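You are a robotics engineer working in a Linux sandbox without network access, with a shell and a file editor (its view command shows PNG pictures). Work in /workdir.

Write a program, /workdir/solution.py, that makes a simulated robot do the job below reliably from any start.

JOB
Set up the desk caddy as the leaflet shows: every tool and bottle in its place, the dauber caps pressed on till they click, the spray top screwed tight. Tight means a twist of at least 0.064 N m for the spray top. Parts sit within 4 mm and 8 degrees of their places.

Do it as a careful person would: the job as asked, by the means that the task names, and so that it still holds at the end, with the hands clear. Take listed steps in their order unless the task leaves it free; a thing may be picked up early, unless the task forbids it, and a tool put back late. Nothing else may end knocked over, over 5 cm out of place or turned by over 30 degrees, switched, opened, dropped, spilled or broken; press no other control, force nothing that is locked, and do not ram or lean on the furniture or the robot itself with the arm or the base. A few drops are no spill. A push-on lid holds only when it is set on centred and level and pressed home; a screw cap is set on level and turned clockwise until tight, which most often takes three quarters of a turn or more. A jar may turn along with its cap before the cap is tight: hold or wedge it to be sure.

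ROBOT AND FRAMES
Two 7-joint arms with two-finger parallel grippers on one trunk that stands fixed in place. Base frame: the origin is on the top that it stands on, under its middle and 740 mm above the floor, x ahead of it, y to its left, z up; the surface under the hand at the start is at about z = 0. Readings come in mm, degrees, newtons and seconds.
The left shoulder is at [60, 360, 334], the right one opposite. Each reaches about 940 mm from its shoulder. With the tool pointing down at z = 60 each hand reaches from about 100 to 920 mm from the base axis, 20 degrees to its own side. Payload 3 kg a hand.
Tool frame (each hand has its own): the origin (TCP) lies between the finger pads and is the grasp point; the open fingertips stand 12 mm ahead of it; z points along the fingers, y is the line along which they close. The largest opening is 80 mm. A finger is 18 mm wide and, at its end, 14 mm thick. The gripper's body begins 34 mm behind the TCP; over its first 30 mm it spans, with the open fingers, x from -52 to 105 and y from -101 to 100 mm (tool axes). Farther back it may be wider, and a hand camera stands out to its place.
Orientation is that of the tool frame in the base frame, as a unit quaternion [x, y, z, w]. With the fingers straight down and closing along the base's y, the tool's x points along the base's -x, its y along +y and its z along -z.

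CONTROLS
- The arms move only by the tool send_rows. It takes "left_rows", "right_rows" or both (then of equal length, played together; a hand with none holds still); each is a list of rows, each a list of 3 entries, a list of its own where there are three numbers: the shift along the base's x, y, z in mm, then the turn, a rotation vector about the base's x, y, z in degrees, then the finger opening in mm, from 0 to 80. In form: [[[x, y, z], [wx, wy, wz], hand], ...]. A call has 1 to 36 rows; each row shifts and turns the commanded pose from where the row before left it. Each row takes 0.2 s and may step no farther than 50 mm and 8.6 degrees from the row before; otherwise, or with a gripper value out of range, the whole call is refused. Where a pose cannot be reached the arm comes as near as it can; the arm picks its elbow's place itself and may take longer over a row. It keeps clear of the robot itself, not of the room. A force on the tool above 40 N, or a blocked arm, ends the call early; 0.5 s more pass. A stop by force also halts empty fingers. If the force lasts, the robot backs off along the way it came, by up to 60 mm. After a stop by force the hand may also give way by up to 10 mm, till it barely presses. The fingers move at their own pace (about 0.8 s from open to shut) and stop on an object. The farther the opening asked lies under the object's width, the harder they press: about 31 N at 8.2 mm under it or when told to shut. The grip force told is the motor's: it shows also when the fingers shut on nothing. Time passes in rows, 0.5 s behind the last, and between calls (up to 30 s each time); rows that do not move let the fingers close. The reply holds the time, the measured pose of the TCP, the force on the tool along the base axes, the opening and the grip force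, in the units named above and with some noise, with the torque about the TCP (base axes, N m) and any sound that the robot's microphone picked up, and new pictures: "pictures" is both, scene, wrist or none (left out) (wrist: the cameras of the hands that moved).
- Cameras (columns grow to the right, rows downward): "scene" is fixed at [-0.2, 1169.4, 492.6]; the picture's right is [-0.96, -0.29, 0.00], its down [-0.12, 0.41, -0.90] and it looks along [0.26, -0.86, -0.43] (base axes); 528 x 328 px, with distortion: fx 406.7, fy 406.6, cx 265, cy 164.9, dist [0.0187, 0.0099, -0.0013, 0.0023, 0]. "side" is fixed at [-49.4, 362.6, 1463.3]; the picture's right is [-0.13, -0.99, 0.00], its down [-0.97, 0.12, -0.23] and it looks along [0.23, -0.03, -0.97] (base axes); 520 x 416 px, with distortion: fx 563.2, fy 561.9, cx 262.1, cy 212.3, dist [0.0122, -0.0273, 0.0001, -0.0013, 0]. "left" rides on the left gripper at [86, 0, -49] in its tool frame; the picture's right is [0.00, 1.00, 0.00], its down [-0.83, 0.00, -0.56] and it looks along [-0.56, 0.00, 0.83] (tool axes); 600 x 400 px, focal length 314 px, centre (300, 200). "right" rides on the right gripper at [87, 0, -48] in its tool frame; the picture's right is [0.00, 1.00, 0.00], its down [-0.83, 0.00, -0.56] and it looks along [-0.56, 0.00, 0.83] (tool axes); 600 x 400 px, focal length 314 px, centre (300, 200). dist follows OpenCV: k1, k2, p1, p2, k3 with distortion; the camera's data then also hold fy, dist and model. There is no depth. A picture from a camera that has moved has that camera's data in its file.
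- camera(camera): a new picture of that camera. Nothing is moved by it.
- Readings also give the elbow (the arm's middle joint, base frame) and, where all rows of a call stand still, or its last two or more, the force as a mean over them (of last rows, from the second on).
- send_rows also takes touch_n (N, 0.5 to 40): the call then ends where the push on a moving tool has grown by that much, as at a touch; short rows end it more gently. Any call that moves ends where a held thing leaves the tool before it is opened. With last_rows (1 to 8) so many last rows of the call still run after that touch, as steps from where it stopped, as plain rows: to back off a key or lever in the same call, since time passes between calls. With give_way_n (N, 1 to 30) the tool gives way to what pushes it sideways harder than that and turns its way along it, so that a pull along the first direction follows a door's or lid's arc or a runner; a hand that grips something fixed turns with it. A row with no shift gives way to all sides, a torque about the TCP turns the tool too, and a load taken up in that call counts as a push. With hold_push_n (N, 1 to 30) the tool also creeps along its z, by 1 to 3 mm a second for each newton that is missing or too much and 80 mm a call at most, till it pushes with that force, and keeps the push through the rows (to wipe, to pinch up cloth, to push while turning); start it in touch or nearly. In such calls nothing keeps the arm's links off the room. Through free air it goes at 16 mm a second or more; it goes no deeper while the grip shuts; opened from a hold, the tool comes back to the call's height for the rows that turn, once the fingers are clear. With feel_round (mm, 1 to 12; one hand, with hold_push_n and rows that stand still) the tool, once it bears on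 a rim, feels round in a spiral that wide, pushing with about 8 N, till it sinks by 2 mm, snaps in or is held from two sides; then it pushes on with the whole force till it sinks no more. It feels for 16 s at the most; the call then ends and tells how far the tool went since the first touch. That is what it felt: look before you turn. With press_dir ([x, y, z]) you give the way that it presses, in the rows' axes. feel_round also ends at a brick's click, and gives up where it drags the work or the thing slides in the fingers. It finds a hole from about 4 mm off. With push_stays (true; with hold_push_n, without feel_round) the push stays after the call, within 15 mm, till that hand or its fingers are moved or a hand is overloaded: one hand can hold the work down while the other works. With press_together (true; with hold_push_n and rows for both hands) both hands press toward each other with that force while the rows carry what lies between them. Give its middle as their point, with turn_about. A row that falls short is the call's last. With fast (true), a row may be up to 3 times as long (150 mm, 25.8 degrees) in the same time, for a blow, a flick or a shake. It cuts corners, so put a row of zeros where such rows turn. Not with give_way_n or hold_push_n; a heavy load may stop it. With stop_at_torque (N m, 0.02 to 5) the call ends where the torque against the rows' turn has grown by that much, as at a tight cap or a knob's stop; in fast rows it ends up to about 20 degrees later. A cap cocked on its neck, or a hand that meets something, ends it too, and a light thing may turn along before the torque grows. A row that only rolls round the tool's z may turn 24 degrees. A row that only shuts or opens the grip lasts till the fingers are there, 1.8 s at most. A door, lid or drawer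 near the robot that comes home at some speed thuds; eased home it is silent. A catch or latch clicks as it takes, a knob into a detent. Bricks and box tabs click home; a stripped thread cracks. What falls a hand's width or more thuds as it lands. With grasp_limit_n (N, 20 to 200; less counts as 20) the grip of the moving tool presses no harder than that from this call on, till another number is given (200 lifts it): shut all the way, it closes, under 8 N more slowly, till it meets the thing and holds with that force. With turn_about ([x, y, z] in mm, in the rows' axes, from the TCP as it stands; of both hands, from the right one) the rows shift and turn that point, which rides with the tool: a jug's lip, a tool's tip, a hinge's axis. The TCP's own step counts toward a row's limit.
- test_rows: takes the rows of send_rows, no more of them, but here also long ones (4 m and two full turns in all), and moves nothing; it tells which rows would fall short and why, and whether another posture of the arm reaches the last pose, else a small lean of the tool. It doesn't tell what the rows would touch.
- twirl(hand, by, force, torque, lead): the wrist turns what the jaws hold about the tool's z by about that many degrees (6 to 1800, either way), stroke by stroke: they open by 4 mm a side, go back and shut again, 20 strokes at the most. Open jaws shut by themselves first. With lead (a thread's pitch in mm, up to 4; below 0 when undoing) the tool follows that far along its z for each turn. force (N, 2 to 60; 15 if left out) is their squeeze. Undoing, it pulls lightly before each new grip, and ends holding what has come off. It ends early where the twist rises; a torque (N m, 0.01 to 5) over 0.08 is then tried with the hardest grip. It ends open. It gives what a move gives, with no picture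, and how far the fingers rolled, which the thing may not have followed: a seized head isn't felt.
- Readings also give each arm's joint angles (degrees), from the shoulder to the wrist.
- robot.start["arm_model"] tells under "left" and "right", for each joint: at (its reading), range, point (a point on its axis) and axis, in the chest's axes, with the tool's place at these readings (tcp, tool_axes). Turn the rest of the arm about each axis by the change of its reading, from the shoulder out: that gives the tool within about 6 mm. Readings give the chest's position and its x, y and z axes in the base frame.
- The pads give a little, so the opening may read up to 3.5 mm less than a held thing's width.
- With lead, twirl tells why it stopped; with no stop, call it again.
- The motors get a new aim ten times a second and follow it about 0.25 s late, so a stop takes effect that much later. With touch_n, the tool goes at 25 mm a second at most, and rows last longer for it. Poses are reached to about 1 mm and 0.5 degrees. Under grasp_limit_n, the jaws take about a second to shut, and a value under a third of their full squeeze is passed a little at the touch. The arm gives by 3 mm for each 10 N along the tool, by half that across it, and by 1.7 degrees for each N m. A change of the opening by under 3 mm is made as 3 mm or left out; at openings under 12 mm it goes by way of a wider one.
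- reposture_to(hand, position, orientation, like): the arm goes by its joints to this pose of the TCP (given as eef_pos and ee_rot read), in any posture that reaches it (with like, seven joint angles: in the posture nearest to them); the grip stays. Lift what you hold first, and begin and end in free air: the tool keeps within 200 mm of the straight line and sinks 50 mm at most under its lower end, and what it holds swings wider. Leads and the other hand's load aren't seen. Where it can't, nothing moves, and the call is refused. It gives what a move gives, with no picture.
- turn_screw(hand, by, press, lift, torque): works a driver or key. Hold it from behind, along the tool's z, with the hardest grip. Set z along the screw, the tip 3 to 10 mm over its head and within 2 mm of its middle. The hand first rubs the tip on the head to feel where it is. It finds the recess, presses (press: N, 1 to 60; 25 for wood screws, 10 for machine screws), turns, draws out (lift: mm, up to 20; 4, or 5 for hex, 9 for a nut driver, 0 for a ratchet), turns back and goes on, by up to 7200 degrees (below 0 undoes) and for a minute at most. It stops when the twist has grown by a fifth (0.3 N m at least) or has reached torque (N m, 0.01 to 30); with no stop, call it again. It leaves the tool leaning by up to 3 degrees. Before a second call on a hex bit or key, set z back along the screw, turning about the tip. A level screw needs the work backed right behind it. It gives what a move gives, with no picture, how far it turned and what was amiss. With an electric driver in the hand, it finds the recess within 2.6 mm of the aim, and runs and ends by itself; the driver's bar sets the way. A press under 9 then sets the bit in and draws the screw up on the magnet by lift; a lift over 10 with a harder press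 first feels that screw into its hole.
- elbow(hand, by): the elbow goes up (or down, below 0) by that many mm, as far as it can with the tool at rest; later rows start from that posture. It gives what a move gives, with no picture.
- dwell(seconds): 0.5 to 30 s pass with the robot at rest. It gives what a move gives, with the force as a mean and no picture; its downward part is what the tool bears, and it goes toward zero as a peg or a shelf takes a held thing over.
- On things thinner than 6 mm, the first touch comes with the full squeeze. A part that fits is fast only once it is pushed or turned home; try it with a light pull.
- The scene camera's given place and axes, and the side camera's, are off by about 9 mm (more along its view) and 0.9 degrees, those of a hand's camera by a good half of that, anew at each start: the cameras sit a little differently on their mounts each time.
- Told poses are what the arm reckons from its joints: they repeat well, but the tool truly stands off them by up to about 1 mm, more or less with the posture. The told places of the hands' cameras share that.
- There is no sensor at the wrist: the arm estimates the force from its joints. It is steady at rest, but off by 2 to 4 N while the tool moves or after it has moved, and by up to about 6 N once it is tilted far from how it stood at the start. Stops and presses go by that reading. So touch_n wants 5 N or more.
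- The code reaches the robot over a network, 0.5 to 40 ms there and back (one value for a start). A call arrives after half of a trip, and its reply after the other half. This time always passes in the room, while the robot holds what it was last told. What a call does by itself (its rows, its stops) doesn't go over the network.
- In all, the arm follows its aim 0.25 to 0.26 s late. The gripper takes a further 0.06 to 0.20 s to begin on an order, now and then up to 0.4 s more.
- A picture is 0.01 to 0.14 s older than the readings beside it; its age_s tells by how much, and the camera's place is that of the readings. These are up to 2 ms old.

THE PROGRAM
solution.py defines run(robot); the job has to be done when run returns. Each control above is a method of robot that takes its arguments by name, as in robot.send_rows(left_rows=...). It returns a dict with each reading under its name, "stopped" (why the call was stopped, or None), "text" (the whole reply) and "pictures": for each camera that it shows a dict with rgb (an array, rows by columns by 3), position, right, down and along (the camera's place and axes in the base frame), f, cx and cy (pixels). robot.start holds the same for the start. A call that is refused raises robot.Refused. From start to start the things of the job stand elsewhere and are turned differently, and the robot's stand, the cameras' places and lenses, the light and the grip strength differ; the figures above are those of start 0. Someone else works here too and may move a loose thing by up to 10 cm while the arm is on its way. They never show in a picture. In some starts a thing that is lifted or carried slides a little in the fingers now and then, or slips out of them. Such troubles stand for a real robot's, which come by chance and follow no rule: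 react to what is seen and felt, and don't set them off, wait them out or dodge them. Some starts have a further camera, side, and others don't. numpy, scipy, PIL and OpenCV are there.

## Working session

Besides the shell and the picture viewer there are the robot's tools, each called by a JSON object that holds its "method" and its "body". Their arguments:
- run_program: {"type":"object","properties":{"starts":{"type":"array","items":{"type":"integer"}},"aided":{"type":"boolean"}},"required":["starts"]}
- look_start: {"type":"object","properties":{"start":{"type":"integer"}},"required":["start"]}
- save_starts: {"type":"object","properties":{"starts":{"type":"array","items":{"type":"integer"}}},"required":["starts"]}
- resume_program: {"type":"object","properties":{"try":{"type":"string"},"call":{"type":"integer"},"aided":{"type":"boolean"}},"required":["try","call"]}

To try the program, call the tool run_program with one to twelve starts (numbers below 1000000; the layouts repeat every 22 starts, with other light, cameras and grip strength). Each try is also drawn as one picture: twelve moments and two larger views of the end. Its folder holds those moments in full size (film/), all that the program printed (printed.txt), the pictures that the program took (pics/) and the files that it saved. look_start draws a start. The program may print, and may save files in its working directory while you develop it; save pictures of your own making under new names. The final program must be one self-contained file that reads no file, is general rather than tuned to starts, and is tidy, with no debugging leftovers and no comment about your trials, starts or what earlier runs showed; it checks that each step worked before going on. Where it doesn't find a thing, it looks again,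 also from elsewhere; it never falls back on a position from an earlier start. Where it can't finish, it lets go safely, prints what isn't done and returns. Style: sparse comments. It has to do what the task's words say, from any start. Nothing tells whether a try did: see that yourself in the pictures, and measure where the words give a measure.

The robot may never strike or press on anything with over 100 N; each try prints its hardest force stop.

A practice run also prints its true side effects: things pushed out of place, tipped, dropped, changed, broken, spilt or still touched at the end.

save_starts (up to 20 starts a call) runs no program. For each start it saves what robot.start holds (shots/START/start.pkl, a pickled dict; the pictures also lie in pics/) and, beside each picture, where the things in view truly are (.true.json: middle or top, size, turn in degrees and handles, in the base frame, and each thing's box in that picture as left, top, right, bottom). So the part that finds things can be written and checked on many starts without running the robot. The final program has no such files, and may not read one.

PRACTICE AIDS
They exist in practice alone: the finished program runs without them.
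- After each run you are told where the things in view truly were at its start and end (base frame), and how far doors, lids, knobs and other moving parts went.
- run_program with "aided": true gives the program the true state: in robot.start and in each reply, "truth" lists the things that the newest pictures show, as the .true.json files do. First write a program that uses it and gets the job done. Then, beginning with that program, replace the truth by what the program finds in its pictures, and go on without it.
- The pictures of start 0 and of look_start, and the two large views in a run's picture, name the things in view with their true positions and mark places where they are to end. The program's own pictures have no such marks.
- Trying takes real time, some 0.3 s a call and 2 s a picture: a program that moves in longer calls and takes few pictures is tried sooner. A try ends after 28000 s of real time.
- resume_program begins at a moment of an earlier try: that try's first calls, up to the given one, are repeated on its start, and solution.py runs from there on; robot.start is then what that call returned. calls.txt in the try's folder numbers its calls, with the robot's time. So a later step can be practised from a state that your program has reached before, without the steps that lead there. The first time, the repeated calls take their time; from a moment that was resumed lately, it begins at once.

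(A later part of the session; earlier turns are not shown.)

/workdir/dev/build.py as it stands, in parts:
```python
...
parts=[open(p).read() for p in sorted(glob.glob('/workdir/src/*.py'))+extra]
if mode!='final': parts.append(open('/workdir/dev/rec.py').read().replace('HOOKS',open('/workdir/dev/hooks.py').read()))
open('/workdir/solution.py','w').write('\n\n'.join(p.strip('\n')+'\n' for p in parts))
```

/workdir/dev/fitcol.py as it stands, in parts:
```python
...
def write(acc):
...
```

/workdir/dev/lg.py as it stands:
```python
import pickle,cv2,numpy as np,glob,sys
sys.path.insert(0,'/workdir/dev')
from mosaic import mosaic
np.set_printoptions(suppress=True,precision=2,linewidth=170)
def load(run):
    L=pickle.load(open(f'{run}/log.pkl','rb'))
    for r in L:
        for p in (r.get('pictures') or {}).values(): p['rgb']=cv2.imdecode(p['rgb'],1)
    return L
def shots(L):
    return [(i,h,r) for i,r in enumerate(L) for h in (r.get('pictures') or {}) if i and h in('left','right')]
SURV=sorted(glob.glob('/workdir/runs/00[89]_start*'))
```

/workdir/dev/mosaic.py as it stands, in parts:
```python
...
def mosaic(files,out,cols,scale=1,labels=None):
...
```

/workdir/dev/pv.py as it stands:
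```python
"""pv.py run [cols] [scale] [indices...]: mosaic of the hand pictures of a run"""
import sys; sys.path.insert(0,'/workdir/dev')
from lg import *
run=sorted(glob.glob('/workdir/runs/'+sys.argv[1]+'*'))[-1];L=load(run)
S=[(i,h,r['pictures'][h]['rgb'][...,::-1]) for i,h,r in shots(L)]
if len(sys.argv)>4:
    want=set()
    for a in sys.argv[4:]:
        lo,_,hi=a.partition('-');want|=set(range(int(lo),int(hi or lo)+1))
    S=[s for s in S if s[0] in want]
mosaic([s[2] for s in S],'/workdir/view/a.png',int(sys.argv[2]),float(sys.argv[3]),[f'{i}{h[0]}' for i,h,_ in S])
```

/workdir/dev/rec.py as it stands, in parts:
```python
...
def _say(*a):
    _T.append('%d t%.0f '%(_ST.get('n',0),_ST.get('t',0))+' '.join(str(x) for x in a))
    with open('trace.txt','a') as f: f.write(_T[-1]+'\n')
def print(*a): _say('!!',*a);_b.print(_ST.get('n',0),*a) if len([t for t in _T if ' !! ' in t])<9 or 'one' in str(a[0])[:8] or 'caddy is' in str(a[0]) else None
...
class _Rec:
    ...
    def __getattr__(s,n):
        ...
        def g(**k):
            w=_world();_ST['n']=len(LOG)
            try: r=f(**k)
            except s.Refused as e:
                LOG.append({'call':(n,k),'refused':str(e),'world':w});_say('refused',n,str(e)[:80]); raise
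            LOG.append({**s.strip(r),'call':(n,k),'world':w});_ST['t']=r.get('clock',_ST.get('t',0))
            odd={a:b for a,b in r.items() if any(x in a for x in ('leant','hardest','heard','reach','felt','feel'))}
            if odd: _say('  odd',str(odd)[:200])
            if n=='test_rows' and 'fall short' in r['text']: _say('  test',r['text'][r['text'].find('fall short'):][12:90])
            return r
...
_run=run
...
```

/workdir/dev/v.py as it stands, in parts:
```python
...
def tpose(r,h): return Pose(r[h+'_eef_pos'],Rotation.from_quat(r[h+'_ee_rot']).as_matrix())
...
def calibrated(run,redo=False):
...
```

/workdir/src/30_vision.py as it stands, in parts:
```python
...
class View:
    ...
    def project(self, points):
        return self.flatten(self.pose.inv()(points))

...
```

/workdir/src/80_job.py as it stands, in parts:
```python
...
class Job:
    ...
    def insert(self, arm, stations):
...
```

{"method": "run_program", "body": {"starts": [49,59,64], "aided": true}}

```text
start 49: the program crashed; ended at 293 s after 141 calls; force stops 0; side effects: caddy teal cap is still touched; picture: runs/029_start49/film.png
truly, at the start (base frame, mm): desk caddy middle [318.0, 140.0, 15.0], turned -92.0 degrees; spotted cup middle [116.0, 183.0, 39.0], turned -43.0 degrees; dome brush middle [330.0, -67.0, 28.0], turned -20.0 degrees; caddy divider middle [443.0, 90.0, 44.0], turned -92.0 degrees; pocket ruler middle [304.0, 433.0, 16.0], turned 177.0 degrees; paper creaser middle [392.0, 439.0, 17.0], turned 177.0 degrees; black dauber middle [328.0, -181.0, 39.0], turned 2.0 degrees; teal dauber middle [424.0, -80.0, 39.0], turned -75.0 degrees; pink dauber middle [614.0, -106.0, 39.0], turned 57.0 degrees; spritz bottle middle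 [195.0, 30.0, 40.0], turned 127.0 degrees; mini mister middle [497.0, -153.0, 41.0], turned -14.0 degrees; stamp scrubber middle [164.0, -221.0, 31.0], turned -81.0 degrees; mop brush middle [259.0, 428.0, 20.0], turned 177.0 degrees; glue pen middle [350.0, 445.0, 20.0], turned 177.0 degrees; detail brush middle [437.0, 429.0, 19.0], turned 177.0 degrees; dauber cap middle [363.0, -238.0, 10.0], turned -39.0 degrees
truly, at the end (base frame, mm): desk caddy middle [318.0, 140.0, 15.0], turned -92.0 degrees; spotted cup middle [116.0, 183.0, 39.0], turned -43.0 degrees; dome brush middle [330.0, -67.0, 28.0], turned -20.0 degrees; caddy divider middle [443.0, 90.0, 44.0], turned -92.0 degrees; pocket ruler middle [304.0, 433.0, 16.0], turned 177.0 degrees; paper creaser middle [392.0, 439.0, 17.0], turned 177.0 degrees; black dauber middle [359.0, 122.0, 45.0], turned 0.0 degrees; teal dauber middle [358.0, 71.0, 45.0], turned -121.0 degrees; pink dauber middle [355.0, 21.0, 45.0], turned 100.0 degrees; spritz bottle middle [195.0, 30.0, 40.0], turned 127.0 degrees; mini mister middle [497.0, -153.0, 41.0], turned -14.0 degrees; stamp scrubber middle [164.0, -221.0, 31.0], turned -81.0 degrees; mop brush middle [259.0, 428.0, 20.0], turned 177.0 degrees; glue pen middle [350.0, 445.0, 20.0], turned 177.0 degrees; detail brush middle [437.0, 429.0, 19.0], turned 177.0 degrees; dauber cap middle [363.0, -238.0, 10.0], turned -39.0 degrees
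65 spray top: no hand gets at it
65 spray top: no hand gets at it
65 spray top: no hand gets at it
65 spray top: no hand gets at it
65 spray top: no hand gets at it
65 spray top: no hand gets at it
65 spray top: no hand gets at it
65 spray top: no hand gets at it
Traceback (most recent call last):
  File "solution.py", line 2127, in run
    try: _run(robot)
         ~~~~^^^^^^^
  File "solution.py", line 2045, in run
    job.work()
    ~~~~~~~~^^
  File "solution.py", line 2031, in work
    self.persist(thing, True, lambda: self.done(thing))
    ~~~~~~~~~~~~^^^^^^^^^^^^^^^^^^^^^^^^^^^^^^^^^^^^^^^
  File "solution.py", line 1978, in persist
    self.step(thing, to_seat)
    ~~~~~~~~~^^^^^^^^^^^^^^^^
  File "solution.py", line 1965, in step
    return self.carry_on(arm, errand)
           ~~~~~~~~~~~~~^^^^^^^^^^^^^
  File "solution.py", line 1942, in carry_on
    return self.insert(arm, stations)
           ~~~~~~~~~~~^^^^^^^^^^^^^^^
  File "solution.py", line 2087, in g
    r=f(s,*a,**k)
  File "solution.py", line 1847, in insert
    goal = self.aim(arm)
  File "solution.py", line 2087, in g
    r=f(s,*a,**k)
  File "solution.py", line 1835, in aim
    seat = self.lookout.sight_seat(arm, view)
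  File "solution.py", line 1723, in sight_seat
    if not self.sight(host, view):
           ~~~~~~~~~~^^^^^^^^^^^^
  File "solution.py", line 2108, in _sight2
    p0=t.pose;pose,sure=s.world.settle(t,t.pose,[v],s.world.relief(t,clutter=False),*a)
                        ~~~~~~~~~~~~~~^^^^^^^^^^^^^^^^^^^^^^^^^^^^^^^^^^^^^^^^^^^^^^^^^
  File "solution.py", line 888, in settle
    turning = thing.shape.order > 0 or pose.tilt() > 20
                                       ^^^^^^^^^
AttributeError: 'NoneType' object has no attribute 'tilt'

start 59: the program crashed; ended at 316 s after 154 calls; force stops 0; side effects: caddy pink cap is still touched; picture: runs/029_start59/film.png
truly, at the start (base frame, mm): desk caddy middle [335.0, 204.0, 15.0], turned -94.0 degrees; spotted cup middle [482.0, 309.0, 39.0], turned -99.0 degrees; dome brush middle [416.0, -75.0, 28.0], turned -156.0 degrees; caddy divider middle [480.0, 153.0, 44.0], turned -92.0 degrees; pocket ruler middle [335.0, 500.0, 16.0], turned 178.0 degrees; paper creaser middle [423.0, 507.0, 17.0], turned 178.0 degrees; black dauber middle [338.0, -121.0, 39.0], turned -174.0 degrees; teal dauber middle [457.0, 3.0, 39.0], turned -179.0 degrees; pink dauber middle [298.0, -28.0, 39.0], turned 141.0 degrees; spritz bottle middle [552.0, -205.0, 40.0], turned 177.0 degrees; mini mister middle [476.0, -150.0, 41.0], turned 69.0 degrees; stamp scrubber middle [80.0, 113.0, 31.0], turned -108.0 degrees; mop brush middle [290.0, 494.0, 20.0], turned 178.0 degrees; glue pen middle [381.0, 512.0, 20.0], turned 178.0 degrees; detail brush middle [468.0, 498.0, 19.0], turned 178.0 degrees; dauber cap middle [160.0, 273.0, 10.0], turned -59.0 degrees
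truly, at the end (base frame, mm): desk caddy middle [335.0, 204.0, 15.0], turned -94.0 degrees; spotted cup middle [482.0, 309.0, 39.0], turned -99.0 degrees; dome brush middle [416.0, -75.0, 28.0], turned -156.0 degrees; caddy divider middle [480.0, 153.0, 44.0], turned -92.0 degrees; pocket ruler middle [335.0, 500.0, 16.0], turned 178.0 degrees; paper creaser middle [423.0, 507.0, 17.0], turned 178.0 degrees; black dauber middle [375.0, 186.0, 45.0], turned -131.0 degrees; teal dauber middle [372.0, 135.0, 45.0], turned -123.0 degrees; pink dauber middle [369.0, 85.0, 45.0], turned 137.0 degrees; spritz bottle middle [552.0, -205.0, 40.0], turned 177.0 degrees; mini mister middle [476.0, -150.0, 41.0], turned 69.0 degrees; stamp scrubber middle [80.0, 113.0, 31.0], turned -108.0 degrees; mop brush middle [290.0, 494.0, 20.0], turned 178.0 degrees; glue pen middle [381.0, 512.0, 20.0], turned 178.0 degrees; detail brush middle [468.0, 498.0, 19.0], turned 178.0 degrees; dauber cap middle [160.0, 273.0, 10.0], turned -59.0 degrees
79 divider: it isn't where it was
86 divider: no hand gets at it
86 divider: no hand gets at it
86 divider: no hand gets at it
86 divider: no hand gets at it
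86 divider: no hand gets at it
86 divider: no hand gets at it
86 divider: no hand gets at it
Traceback (most recent call last):
  File "solution.py", line 2127, in run
    try: _run(robot)
         ~~~~^^^^^^^
  File "solution.py", line 2045, in run
    job.work()
    ~~~~~~~~^^
  File "solution.py", line 2031, in work
    self.persist(thing, True, lambda: self.done(thing))
    ~~~~~~~~~~~~^^^^^^^^^^^^^^^^^^^^^^^^^^^^^^^^^^^^^^^
  File "solution.py", line 1978, in persist
    self.step(thing, to_seat)
    ~~~~~~~~~^^^^^^^^^^^^^^^^
  File "solution.py", line 1965, in step
    return self.carry_on(arm, errand)
           ~~~~~~~~~~~~~^^^^^^^^^^^^^
  File "solution.py", line 1942, in carry_on
    return self.insert(arm, stations)
           ~~~~~~~~~~~^^^^^^^^^^^^^^^
  File "solution.py", line 2087, in g
    r=f(s,*a,**k)
  File "solution.py", line 1847, in insert
    goal = self.aim(arm)
  File "solution.py", line 2087, in g
    r=f(s,*a,**k)
  File "solution.py", line 1835, in aim
    seat = self.lookout.sight_seat(arm, view)
  File "solution.py", line 1723, in sight_seat
    if not self.sight(host, view):
           ~~~~~~~~~~^^^^^^^^^^^^
  File "solution.py", line 2108, in _sight2
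    p0=t.pose;pose,sure=s.world.settle(t,t.pose,[v],s.world.relief(t,clutter=False),*a)
                        ~~~~~~~~~~~~~~^^^^^^^^^^^^^^^^^^^^^^^^^^^^^^^^^^^^^^^^^^^^^^^^^
  File "solution.py", line 888, in settle
    turning = thing.shape.order > 0 or pose.tilt() > 20
                                       ^^^^^^^^^
AttributeError: 'NoneType' object has no attribute 'tilt'

start 64: the program crashed; ended at 286 s after 141 calls; force stops 0; side effects: caddy teal cap is still touched; picture: runs/029_start64/film.png
truly, at the start (base frame, mm): desk caddy middle [333.0, 130.0, 15.0], turned -90.0 degrees; spotted cup middle [558.0, 447.0, 39.0], turned -126.0 degrees; dome brush middle [90.0, -57.0, 28.0], turned 116.0 degrees; caddy divider middle [471.0, 131.0, 44.0], turned -72.0 degrees; pocket ruler middle [314.0, 453.0, 16.0], turned 164.0 degrees; paper creaser middle [402.0, 439.0, 17.0], turned 164.0 degrees; black dauber middle [125.0, -169.0, 39.0], turned 176.0 degrees; teal dauber middle [285.0, -60.0, 39.0], turned 106.0 degrees; pink dauber middle [464.0, -54.0, 39.0], turned 89.0 degrees; spritz bottle middle [399.0, -94.0, 40.0], turned -94.0 degrees; mini mister middle [374.0, -180.0, 41.0], turned 27.0 degrees; stamp scrubber middle [277.0, -229.0, 31.0], turned -88.0 degrees; mop brush middle [269.0, 458.0, 20.0], turned 164.0 degrees; glue pen middle [362.0, 454.0, 20.0], turned 164.0 degrees; detail brush middle [443.0, 419.0, 19.0], turned 164.0 degrees; dauber cap middle [181.0, 50.0, 10.0], turned -161.0 degrees
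truly, at the end (base frame, mm): desk caddy middle [333.0, 130.0, 15.0], turned -90.0 degrees; spotted cup middle [558.0, 447.0, 39.0], turned -126.0 degrees; dome brush middle [90.0, -57.0, 28.0], turned 116.0 degrees; caddy divider middle [471.0, 131.0, 44.0], turned -72.0 degrees; pocket ruler middle [314.0, 453.0, 16.0], turned 164.0 degrees; paper creaser middle [402.0, 439.0, 17.0], turned 164.0 degrees; black dauber middle [375.0, 113.0, 45.0], turned 175.0 degrees; teal dauber middle [375.0, 63.0, 45.0], turned 106.0 degrees; pink dauber middle [374.0, 14.0, 45.0], turned 74.0 degrees; spritz bottle middle [399.0, -94.0, 40.0], turned -94.0 degrees; mini mister middle [374.0, -180.0, 41.0], turned 27.0 degrees; stamp scrubber middle [277.0, -229.0, 31.0], turned -88.0 degrees; mop brush middle [269.0, 458.0, 20.0], turned 164.0 degrees; glue pen middle [362.0, 454.0, 20.0], turned 164.0 degrees; detail brush middle [443.0, 419.0, 19.0], turned 164.0 degrees; dauber cap middle [181.0, 50.0, 10.0], turned -161.0 degrees
79 divider: it isn't where it was
86 divider: no hand gets at it
86 divider: no hand gets at it
86 divider: no hand gets at it
86 divider: no hand gets at it
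86 divider: no hand gets at it
86 divider: no hand gets at it
86 divider: no hand gets at it
Traceback (most recent call last):
  File "solution.py", line 2127, in run
    try: _run(robot)
         ~~~~^^^^^^^
  File "solution.py", line 2045, in run
    job.work()
    ~~~~~~~~^^
  File "solution.py", line 2031, in work
    self.persist(thing, True, lambda: self.done(thing))
    ~~~~~~~~~~~~^^^^^^^^^^^^^^^^^^^^^^^^^^^^^^^^^^^^^^^
  File "solution.py", line 1978, in persist
    self.step(thing, to_seat)
    ~~~~~~~~~^^^^^^^^^^^^^^^^
  File "solution.py", line 1965, in step
    return self.carry_on(arm, errand)
           ~~~~~~~~~~~~~^^^^^^^^^^^^^
  File "solution.py", line 1942, in carry_on
    return self.insert(arm, stations)
           ~~~~~~~~~~~^^^^^^^^^^^^^^^
  File "solution.py", line 2087, in g
    r=f(s,*a,**k)
  File "solution.py", line 1847, in insert
    goal = self.aim(arm)
  File "solution.py", line 2087, in g
    r=f(s,*a,**k)
  File "solution.py", line 1835, in aim
    seat = self.lookout.sight_seat(arm, view)
  File "solution.py", line 1723, in sight_seat
    if not self.sight(host, view):
           ~~~~~~~~~~^^^^^^^^^^^^
  File "solution.py", line 2108, in _sight2
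    p0=t.pose;pose,sure=s.world.settle(t,t.pose,[v],s.world.relief(t,clutter=False),*a)
                        ~~~~~~~~~~~~~~^^^^^^^^^^^^^^^^^^^^^^^^^^^^^^^^^^^^^^^^^^^^^^^^^
  File "solution.py", line 888, in settle
    turning = thing.shape.order > 0 or pose.tilt() > 20
                                       ^^^^^^^^^
AttributeError: 'NoneType' object has no attribute 'tilt'
```

```bash
cd /workdir && python - <<'EOF'
p='/workdir/dev/rec.py';s=open(p).read()
s=s.replace("    try: _run(robot)\n","    try: _run(robot)\n    except Exception as e: _say(_tb.format_exc());_b.print('CRASH',repr(e)[:80])\n")
s=s.replace("<9 or","<1 or")
open(p,'w').write(s)
EOF
grep -v "travel\|no hand" runs/029_start59/trace.txt | cut -c1-150 | head -90
```

```text
38 t56   find caddy [330.3 206.6   1.1] y-94.2 t0 0.51
38 t56   calibrate [[-4.5, 1.5, 4.0, 0.1, 0.5, -0.4], [4.7, -1.8, 10.6, -0.2, 0.3, 0.0]][332.9 205.5   1.1] y-93.8 t0
38 t56   find leaflet [540.  239.4   0.5] y-92.3 t30 0.70
39 t56   odd {'every row is in reach': ''}
42 t72   calibrate [[-3.4, 4.1, 4.0, 0.1, 0.6, -0.4], [5.9, -0.2, 10.4, -0.3, 0.2, 0.1]][335.5 206.6   1.1] y-93.8 t0
44 t75   odd {'every row is in reach': ''}
47 t82   odd {'every row is in reach': ''}
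49 t84   calibrate [[-5.2, 3.8, 4.1, 0.1, 0.5, -0.4], [4.1, 1.0, 10.5, -0.1, 0.2, -0.0]][335.2 204.8   1. ] y-93.7 t0
50 t84   odd {'every row is in reach': ''}
52 t92   calibrate [[-3.6, 4.0, 4.1, 0.1, 0.6, -0.4], [5.6, -0.2, 10.4, -0.2, 0.2, 0.1]][335.4 206.4   1. ] y-93.7 t0
53 t92   odd {'every row is in reach': ''}
57 t100   odd {'every row is in reach': ''}
60 t104   odd {'every row is in reach': ''}
63 t109   odd {'every row is in reach': ''}
65 t111   calibrate [[-5.9, 2.3, 4.0, 0.0, 0.6, -0.4], [3.1, 0.6, 10.5, -0.1, 0.3, -0.0]][334.2 204.3   1. ] y-93.7 t0
66 t111   odd {'every row is in reach': ''}
68 t118   calibrate [[-4.9, 4.1, 4.1, 0.2, 0.5, -0.4], [4.0, 0.9, 10.7, -0.1, 0.2, 0.0]][335.1 204.8   0.9] y-93.7 t0
69 t118   odd {'every row is in reach': ''}
71 t124   calibrate [[-5.7, 3.1, 4.2, 0.1, 0.5, -0.4], [2.8, 0.6, 10.8, -0.1, 0.3, -0.0]][334.2 204.1   0.7] y-93.7 t0
71 t124   calibrate [[-5.7, 3.0, 4.3, 0.1, 0.5, -0.4], [2.9, 0.6, 10.9, -0.1, 0.3, -0.0]][334.2 204.1   0.6] y-93.7 t0
71 t124   find rack [381.  507.8   0.8] y178.1 t0 0.54
71 t124   find holder [479.6 152.5  -0.1] y-91.9 t0 0.62
71 t124   find cup [479.2 296.    0.4] y-99.3 t0 0.53
71 t124   find black dauber [ 338.2 -122.     0. ] y0.0 t0 0.57
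71 t124   find teal dauber [457.4   2.7  -0.1] y0.0 t0 0.58
71 t124   find pink dauber [297.5 -28.6   0.2] y-0.0 t0 0.64
71 t124   find spritz bottle [ 552.5 -205.9   -0. ] y0.0 t0 0.57
71 t124   find mister [ 476.4 -151.4   -0.1] y0.0 t0 0.71
71 t124   find scrubber [ 79.3 113.    0.2] y0.0 t0 0.69
71 t124   find dome brush [415.8 -75.4   0.1] y-0.0 t0 0.51
71 t124   find first cap [ 152.8 -170.3   -0.1] y-0.0 t0 0.84
71 t124   find second cap [ 226.9 -105.5    0.1] y0.0 t0 0.84
71 t124   find third cap [158.9 272.8   0.3] y-0.0 t0 0.82
71 t124   find spray top [191.9  25.3  15. ] y-51.9 t105 0.60
71 t124 take divider right s68 b0 y0 c3.7 at [479.7 152.6   4. ] y-91.9 t0
72 t124   odd {'every row is in reach': ''}
75 t156   odd {'every row is in reach': ''}
78 t167   sight divider [ 1.1  0.1 -0. ] -1.4 0.28
78 t167   find divider [520.6 142.4   0. ] y59.3 t0 0.16
78 t167   find divider None 0.00
78 t167   find divider [552.6 155.8  30. ] y114.8 t0 0.15
78 t167   find divider None 0.00
78 t167   find divider [540.6 154.3  14. ] y68.2 t0 0.15
78 t167   find divider None 0.00
78 t167   find divider None 0.00
78 t167   find divider None 0.00
79 t168 !! divider: it isn't where it was
80 t169 seek divider
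81 t169   odd {'every row is in reach': ''}
84 t175   odd {'every row is in reach': ''}
86 t180   find divider [629.7  13.6  -0. ] y-12.9 t0 0.44
86 t180   find divider None 0.00
86 t180   find divider [533.6 169.9  30. ] y20.6 t0 0.29
86 t180   find divider None 0.00
86 t180   find divider [542.2 332.4  14. ] y-92.9 t0 0.37
86 t180   find divider None 0.00
86 t180   find divider [610.3  18.8   6. ] y-12.9 t0 0.32
86 t180   find divider None 0.00
86 t180   seek [629.7  13.6  -0. ] y-12.9 t0
86 t180 take black dauber right s55 b0 y0 c1.4 at [ 338.2 -122.     0. ] y0.0 t0
87 t180   odd {'every row is in reach': ''}
89 t187   sight black dauber [ 0.9 -0.9  0.5] -0.0 0.65
90 t190   feel False left [ 0.8 -0.6 -0.2] F[ 1. -0.  2.]
92 t193 !! black dauber: it slipped out of the right hand
94 t195 seek black dauber
95 t195   odd {'every row is in reach': ''}
96 t200   odd {'heard': 'thud'}
98 t201   odd {'every row is in reach': ''}
100 t206   find black dauber [ 337.5 -123.2    0. ] y0.0 t0 0.50
100 t206   find black dauber [ 311.7 -125.3   17. ] y100.1 t90 0.07
100 t206   find black dauber None 0.00
100 t206   find black dauber [524.9  29.4  47. ] y174.9 t90 0.23
100 t206   find black dauber [185.9   4.9  14. ] y-0.0 t0 0.07
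100 t206   find black dauber [180.5 -30.3  31. ] y166.0 t90 0.05
100 t206   find black dauber [181.9  13.3   6. ] y-0.0 t0 0.09
100 t206   find black dauber [214.   -1.3  23. ] y-106.6 t90 0.03
100 t206   seek [ 337.5 -123.2    0. ] y0.0 t0
100 t206 take black dauber right s55 b0 y0 c1.4 at [ 337.5 -123.2    0. ] y0.0 t0
101 t206   odd {'every row is in reach': ''}
103 t215   sight black dauber [ 0.4 -0.9  0.5] 0.0 0.63
104 t218   feel False left [ 0.3 -0.4  0.1] F[0. 1. 0.]
106 t221   hold [-0.1 -1.1  0.3] [ 0.1  0.5 -0. ] like 0.65 w 33.6 
106 t221 insert black dauber right s55 b-0 y-45 c0.0
107 t221   odd {'every row is in reach': ''}
109 t227   hold [-0.3 -1.6 -0.2] [ 0.2 -0.3 -0. ] like 0.30 w 33.6 
109 t227   sight caddy [ 1.6 -1.2  0.2] -0.0 0.87
109 t227   aim [  2.4  -1.2 -35.3] [-0.   0.2  0. ]
110 t231   feel True left [-0.3  0.7  4.5] F[2. 0. 1.]
112 t234   sight black dauber [-0.   0.1  0. ] 0.0 0.37
112 t234 take teal dauber right s55 b0 y0 c1.0 at [457.4   2.7  -0.1] y0.0 t0
```

```bash
cd /workdir && sed -i "s/'heard','reach','felt'/'heard','out of reach','felt'/" dev/rec.py; for s in 59 49 64; do grep -v "travel\|no hand\|odd {'every\|find\|calib" runs/029_start$s/trace.txt | cut -c1-130 | tail -n +$([ $s = 59 ] && echo 22 || echo 0) | tail -22; done; python dev/pv.py 029_start59 3 0.8 78 106 109 112 145-154
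```

```text
122 t255   feel True left [-0.1  0.2  5. ] F[ 2. -1.  0.]
124 t257   sight teal dauber [-0.9 -0.1  0.1] -0.0 0.60
124 t257 take pink dauber right s55 b0 y0 c1.1 at [297.5 -28.6   0.2] y-0.0 t0
127 t262   sight pink dauber [2.6 0.7 0.4] -0.0 0.71
128 t265   feel False left [ 0.1 -0.2 -0.5] F[ 0. -1.  1.]
130 t269   hold [-0.5 -1.6  0.4] [0.1 0.5 0. ] like 0.76 w 33.6 
130 t269 insert pink dauber right s54 b-1 y60 c1.0
133 t275   hold [-0.6 -1.8  0.4] [0.1 0.6 0. ] like 0.79 w 33.6 
133 t275   sight caddy [ 0.  -0.1 -0.1] -0.1 0.82
133 t275   aim [  0.2  -0.4 -35.4] [ 0.3 -0.1  0. ]
134 t278   feel True left [0.5 0.1 5.1] F[1. 1. 1.]
136 t281   sight pink dauber [0.5 0.1 0.1] -0.0 0.58
136 t281 take first cap left s14 b0 y0 c5.2 at [ 152.8 -170.3   -0.1] y-0.0 t0
145 t300   sight first cap [-0.6  0.3  0.1] 0.0 0.64
146 t302   feel False left [-0.1  0.4 -0.7] F[-2.  1.  1.]
148 t305   hold [-0.1 -0.3  0.2] [ 0.   0.3 -0. ] like 0.92 w 31.5 
148 t305 insert first cap left s13 b-0 y-75 c4.4
151 t310   hold [-0.2 -0.6  0.2] [ 0.   0.3 -0. ] like 0.92 w 31.5 
151 t310   sight black dauber [-4.   0.8 -0. ] -0.0 0.29
151 t310 !! first cap: the black dauber isn't where it was
151 t310 insert first cap left s13 b-0 y-75 c1.5
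154 t316   hold [-0.2 -0.3  0.2] [ 0.   0.3 -0. ] like 0.93 w 31.5 
115 t245   feel True left [-0.1 -0.7  5.3] F[-1. -1.  1.]
117 t247   sight teal dauber [ 0.4 -1.2  0. ] 0.0 0.53
117 t247 take pink dauber left s63 b30 y0 c3.0 at [ 614.8 -107.5   -0. ] y0.0 t0
120 t253   sight pink dauber [ 0.5  0.1 -0. ] 0.0 0.61
121 t256   feel False left [0.5 0.2 0.3] F[-2. -0. -1.]
123 t258   hold [-0.1  1.   0.1] [0.  0.1 0. ] like 0.81 w 33.0 
123 t258 insert pink dauber left s63 b30 y-150 c0.0
126 t264   hold [-0.5  0.7  0. ] [0.  0.1 0. ] like 0.80 w 33.0 
126 t264   sight caddy [-0.1  0.5 -0.1] -0.0 0.85
126 t264   aim [ -0.3  -0.2 -36.1] [0.  0.4 0. ]
127 t268   feel True left [ 0.2 -0.2  6. ] F[-2. -1. -0.]
129 t270   sight pink dauber [-0.  -1.4 -0. ] 0.0 0.55
129 t270 take first cap left s14 b0 y0 c4.9 at [138.4 -37.8  -0.3] y-0.0 t0
132 t278   sight first cap [ 0.3 -0.5  0.1] -0.0 0.94
133 t280   feel False left [ 0.3  0.4 -0.4] F[-1. -1.  1.]
135 t282   hold [-0.8  1.  -0.2] [-0.  -0.1 -0. ] like 0.94 w 31.7 
135 t282 insert first cap left s14 b0 y-165 c3.9
138 t288   hold [-0.3  0.7 -0.1] [ 0.  -0.1 -0. ] like 0.88 w 31.7 
138 t288   sight black dauber [-0.1 -0.9 -0. ] 0.0 0.25
138 t288 !! first cap: the black dauber isn't where it was
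138 t288 insert first cap left s14 b0 y-165 c0.9
141 t293   hold [ 0.2  0.7 -0. ] [-0. -0.  0.] like 0.92 w 31.7 
115 t238   feel True left [ 0.2 -0.7  5.3] F[ 1. -0.  3.]
117 t240   sight teal dauber [ 0.5 -0.8 -0.1] 0.0 0.50
117 t240 take pink dauber left s63 b0 y0 c1.3 at [464.4 -54.    0.1] y0.0 t0
120 t246   sight pink dauber [-0.6 -0.1  0.1] 0.0 0.72
121 t248   feel False left [-0.3 -0.5  0.3] F[ 2. -2.  3.]
123 t252   hold [ 0.3 -0.   0.1] [0.1 0.2 0. ] like 0.71 w 33.0 
123 t252 insert pink dauber left s63 b-0 y-60 c0.0
126 t257   hold [0.  0.3 0.2] [0.1 0.3 0. ] like 0.53 w 33.0 
126 t257   sight caddy [-0.1  0.2  0. ] 0.0 0.72
126 t257   aim [ -0.2  -0.3 -36.4] [-0.  -0.2  0. ]
127 t261   feel True left [ 0.6 -0.7  5.2] F[ 3. -2.  4.]
129 t264   sight pink dauber [-0.4 -0.2  0.1] 0.0 0.49
129 t264 take first cap left s14 b0 y0 c3.4 at [216.7 -47.7   0.2] y0.0 t0
132 t270   sight first cap [-0.2  0.1  0.1] 0.0 0.69
133 t272   feel False left [-0.   0.4  0.7] F[ 1. -0.  2.]
135 t275   hold [-1.3  0.6  2.5] [-0.  -0.7 -0.4] like 0.91 w 31.4 SLID
135 t275 insert first cap left s12 b1 y-120 c3.3
138 t280   hold [-0.1 -0.2  0. ] [0.  0.1 0. ] like 0.87 w 31.4 
138 t280   sight black dauber [ 0.5 -0.3  0. ] -0.0 0.22
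138 t280 !! first cap: the black dauber isn't where it was
138 t280 insert first cap left s12 b1 y-120 c0.3
141 t286   hold [0.  0.1 0.2] [-0.   0.1  0. ] like 0.85 w 31.4 
```

View /workdir/view/a.png

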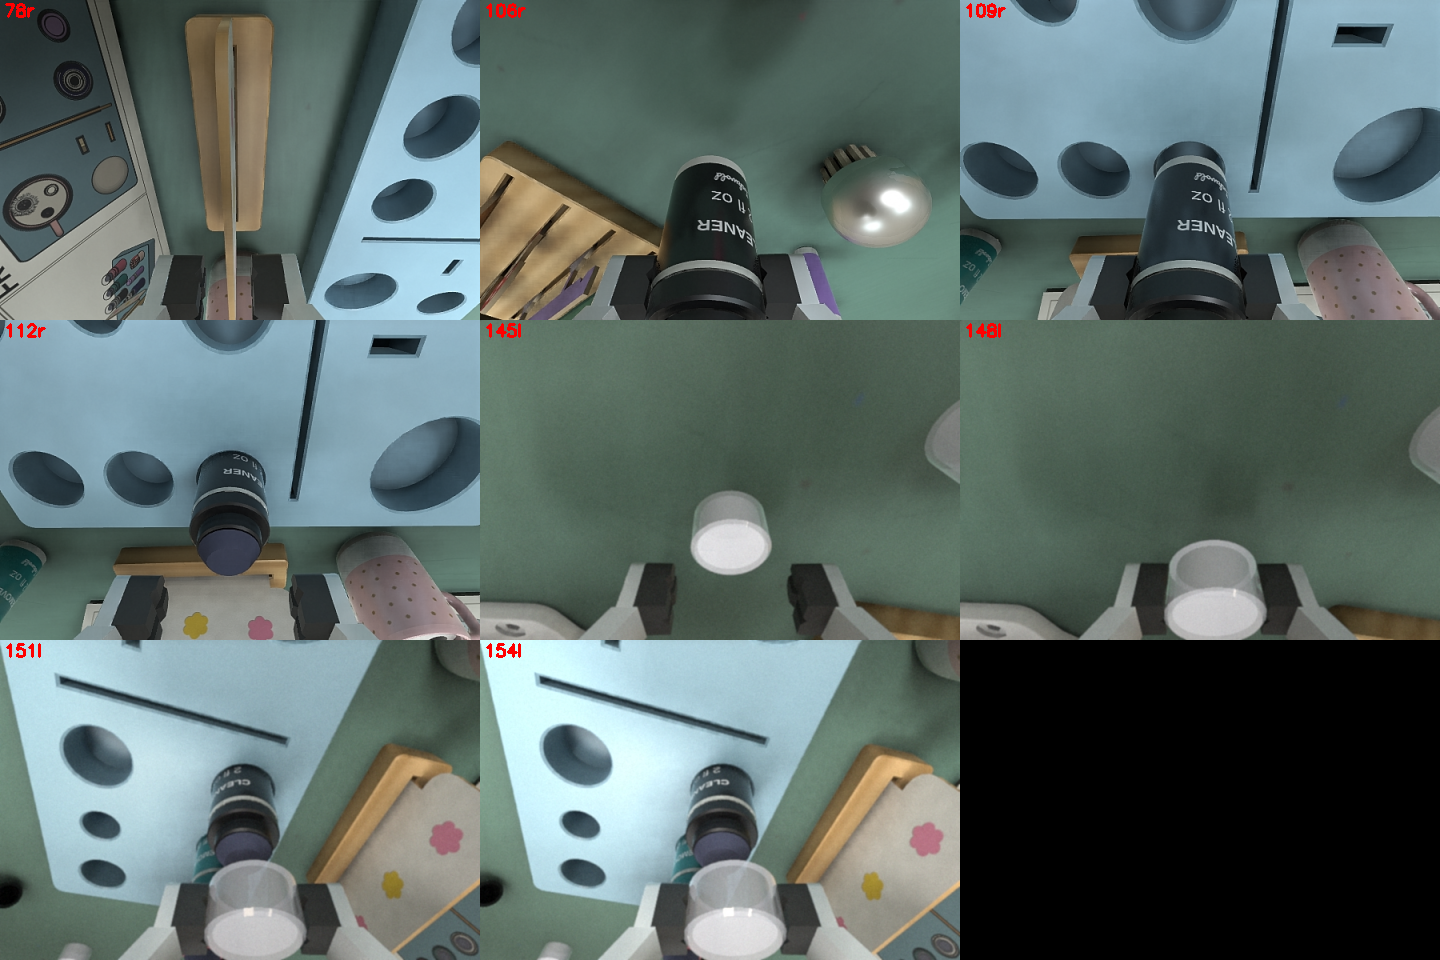

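```bash
cd /workdir && cat > /tmp/f.py <<'EOF'
import sys; sys.path.insert(0,'/workdir/dev')
from v import *
ims=[]
for run in (SURV[0],SURV[3]):
    L,V,cams,p=calibrated(run)
    for v in (V[0],V[-2]):
        im=cv2.resize(v.rgb[280:400,400:590,::-1],None,fx=3.7,fy=3.7,interpolation=cv2.INTER_CUBIC);T=tpose(v.r,v.h)
        for P,c in (((9,40,12),(0,0,255)),((9,48,12),(0,255,255)),((9,54,12),(255,0,0)),((9,40,-6),(0,0,255)),((9,48,-6),(0,255,255)),((-9,40,12),(0,255,0))):
            uv=(v.project(T(P))[0]+.5-(400,280))*3.7;cv2.circle(im,tuple(uv.astype(int)),3,c,-1)
        ims.append(im)
mosaic(ims,'/workdir/view/a.png',2,1,list('abcd'))
EOF
python /tmp/f.py
```

```text
(no output)
```

View /workdir/view/a.png

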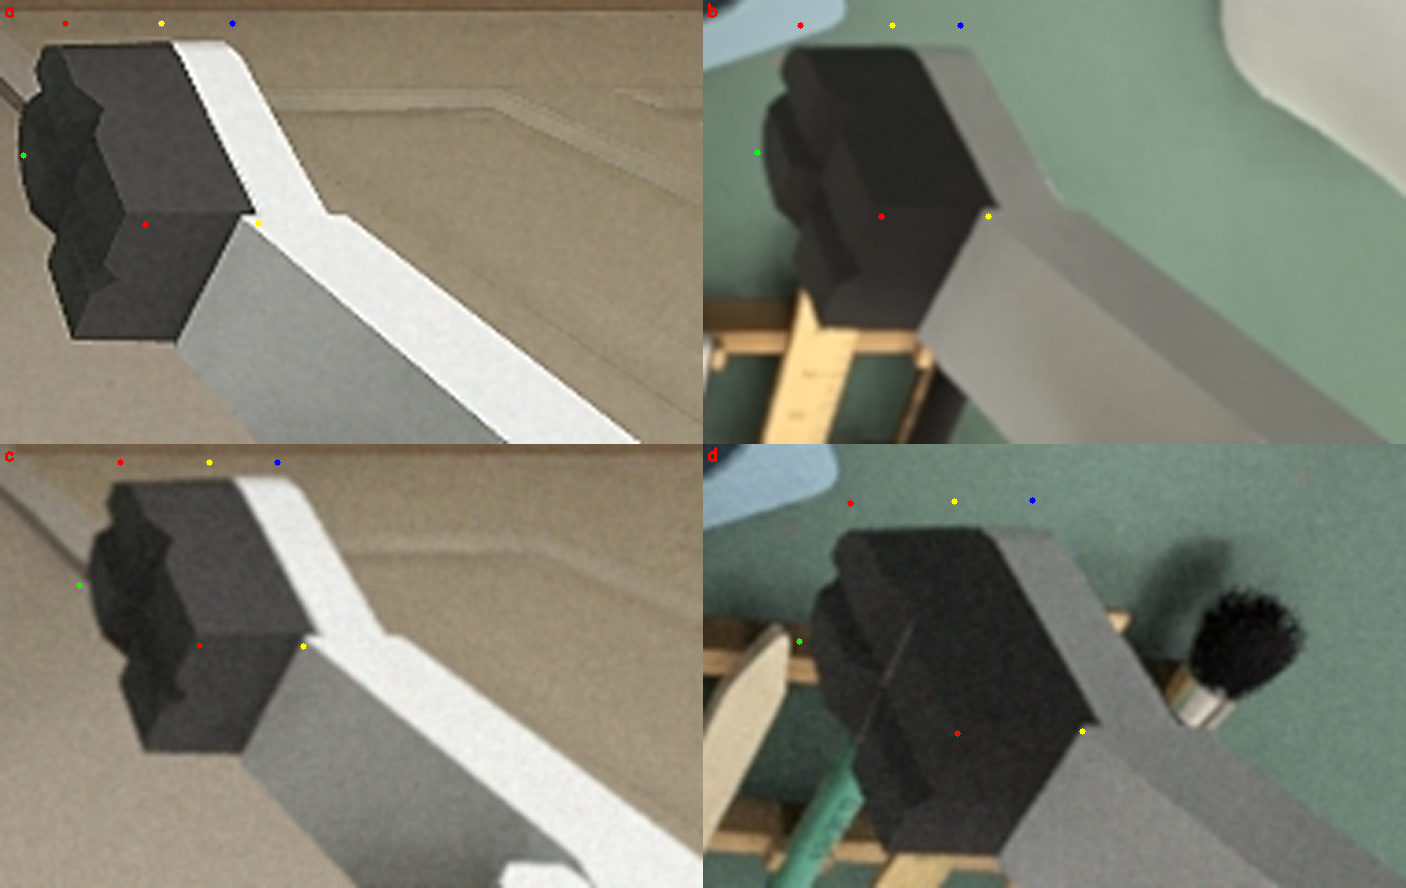

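```bash
cd /workdir && wc -l src/*.py dev/*.py
```

```text
   198 src/10_kin.py
   262 src/20_shapes.py
   277 src/30_vision.py
   170 src/40_world.py
   207 src/50_arm.py
   403 src/60_plan.py
    39 src/70_pilot.py
   172 src/75_lookout.py
   306 src/80_job.py
    44 dev/base0.py
     6 dev/build.py
    56 dev/cal0.py
    18 dev/exp1.py
    33 dev/exp10.py
    34 dev/exp11.py
    32 dev/exp2.py
    13 dev/exp3.py
     7 dev/exp4.py
    14 dev/exp5.py
     9 dev/exp6.py
    14 dev/exp7.py
    24 dev/exp8.py
    27 dev/exp9.py
    24 dev/exp_meas.py
    38 dev/exp_survey.py
    34 dev/fake.py
    39 dev/fitcol.py
    36 dev/geo.py
    41 dev/hl.py
    25 dev/hooks.py
    29 dev/kin0.py
    12 dev/lg.py
    18 dev/mkfound.py
    14 dev/mosaic.py
    19 dev/ortho.py
    11 dev/pv.py
    53 dev/rec.py
    26 dev/t_near.py
    28 dev/t_one.py
    14 dev/t_plan.py
    13 dev/t_rel.py
    24 dev/t_search.py
    22 dev/t_shape.py
    15 dev/t_why.py
    28 dev/t_world.py
    19 dev/tab.py
    55 dev/tune.py
    33 dev/tune_caddy.py
    46 dev/v.py
  3081 total
```

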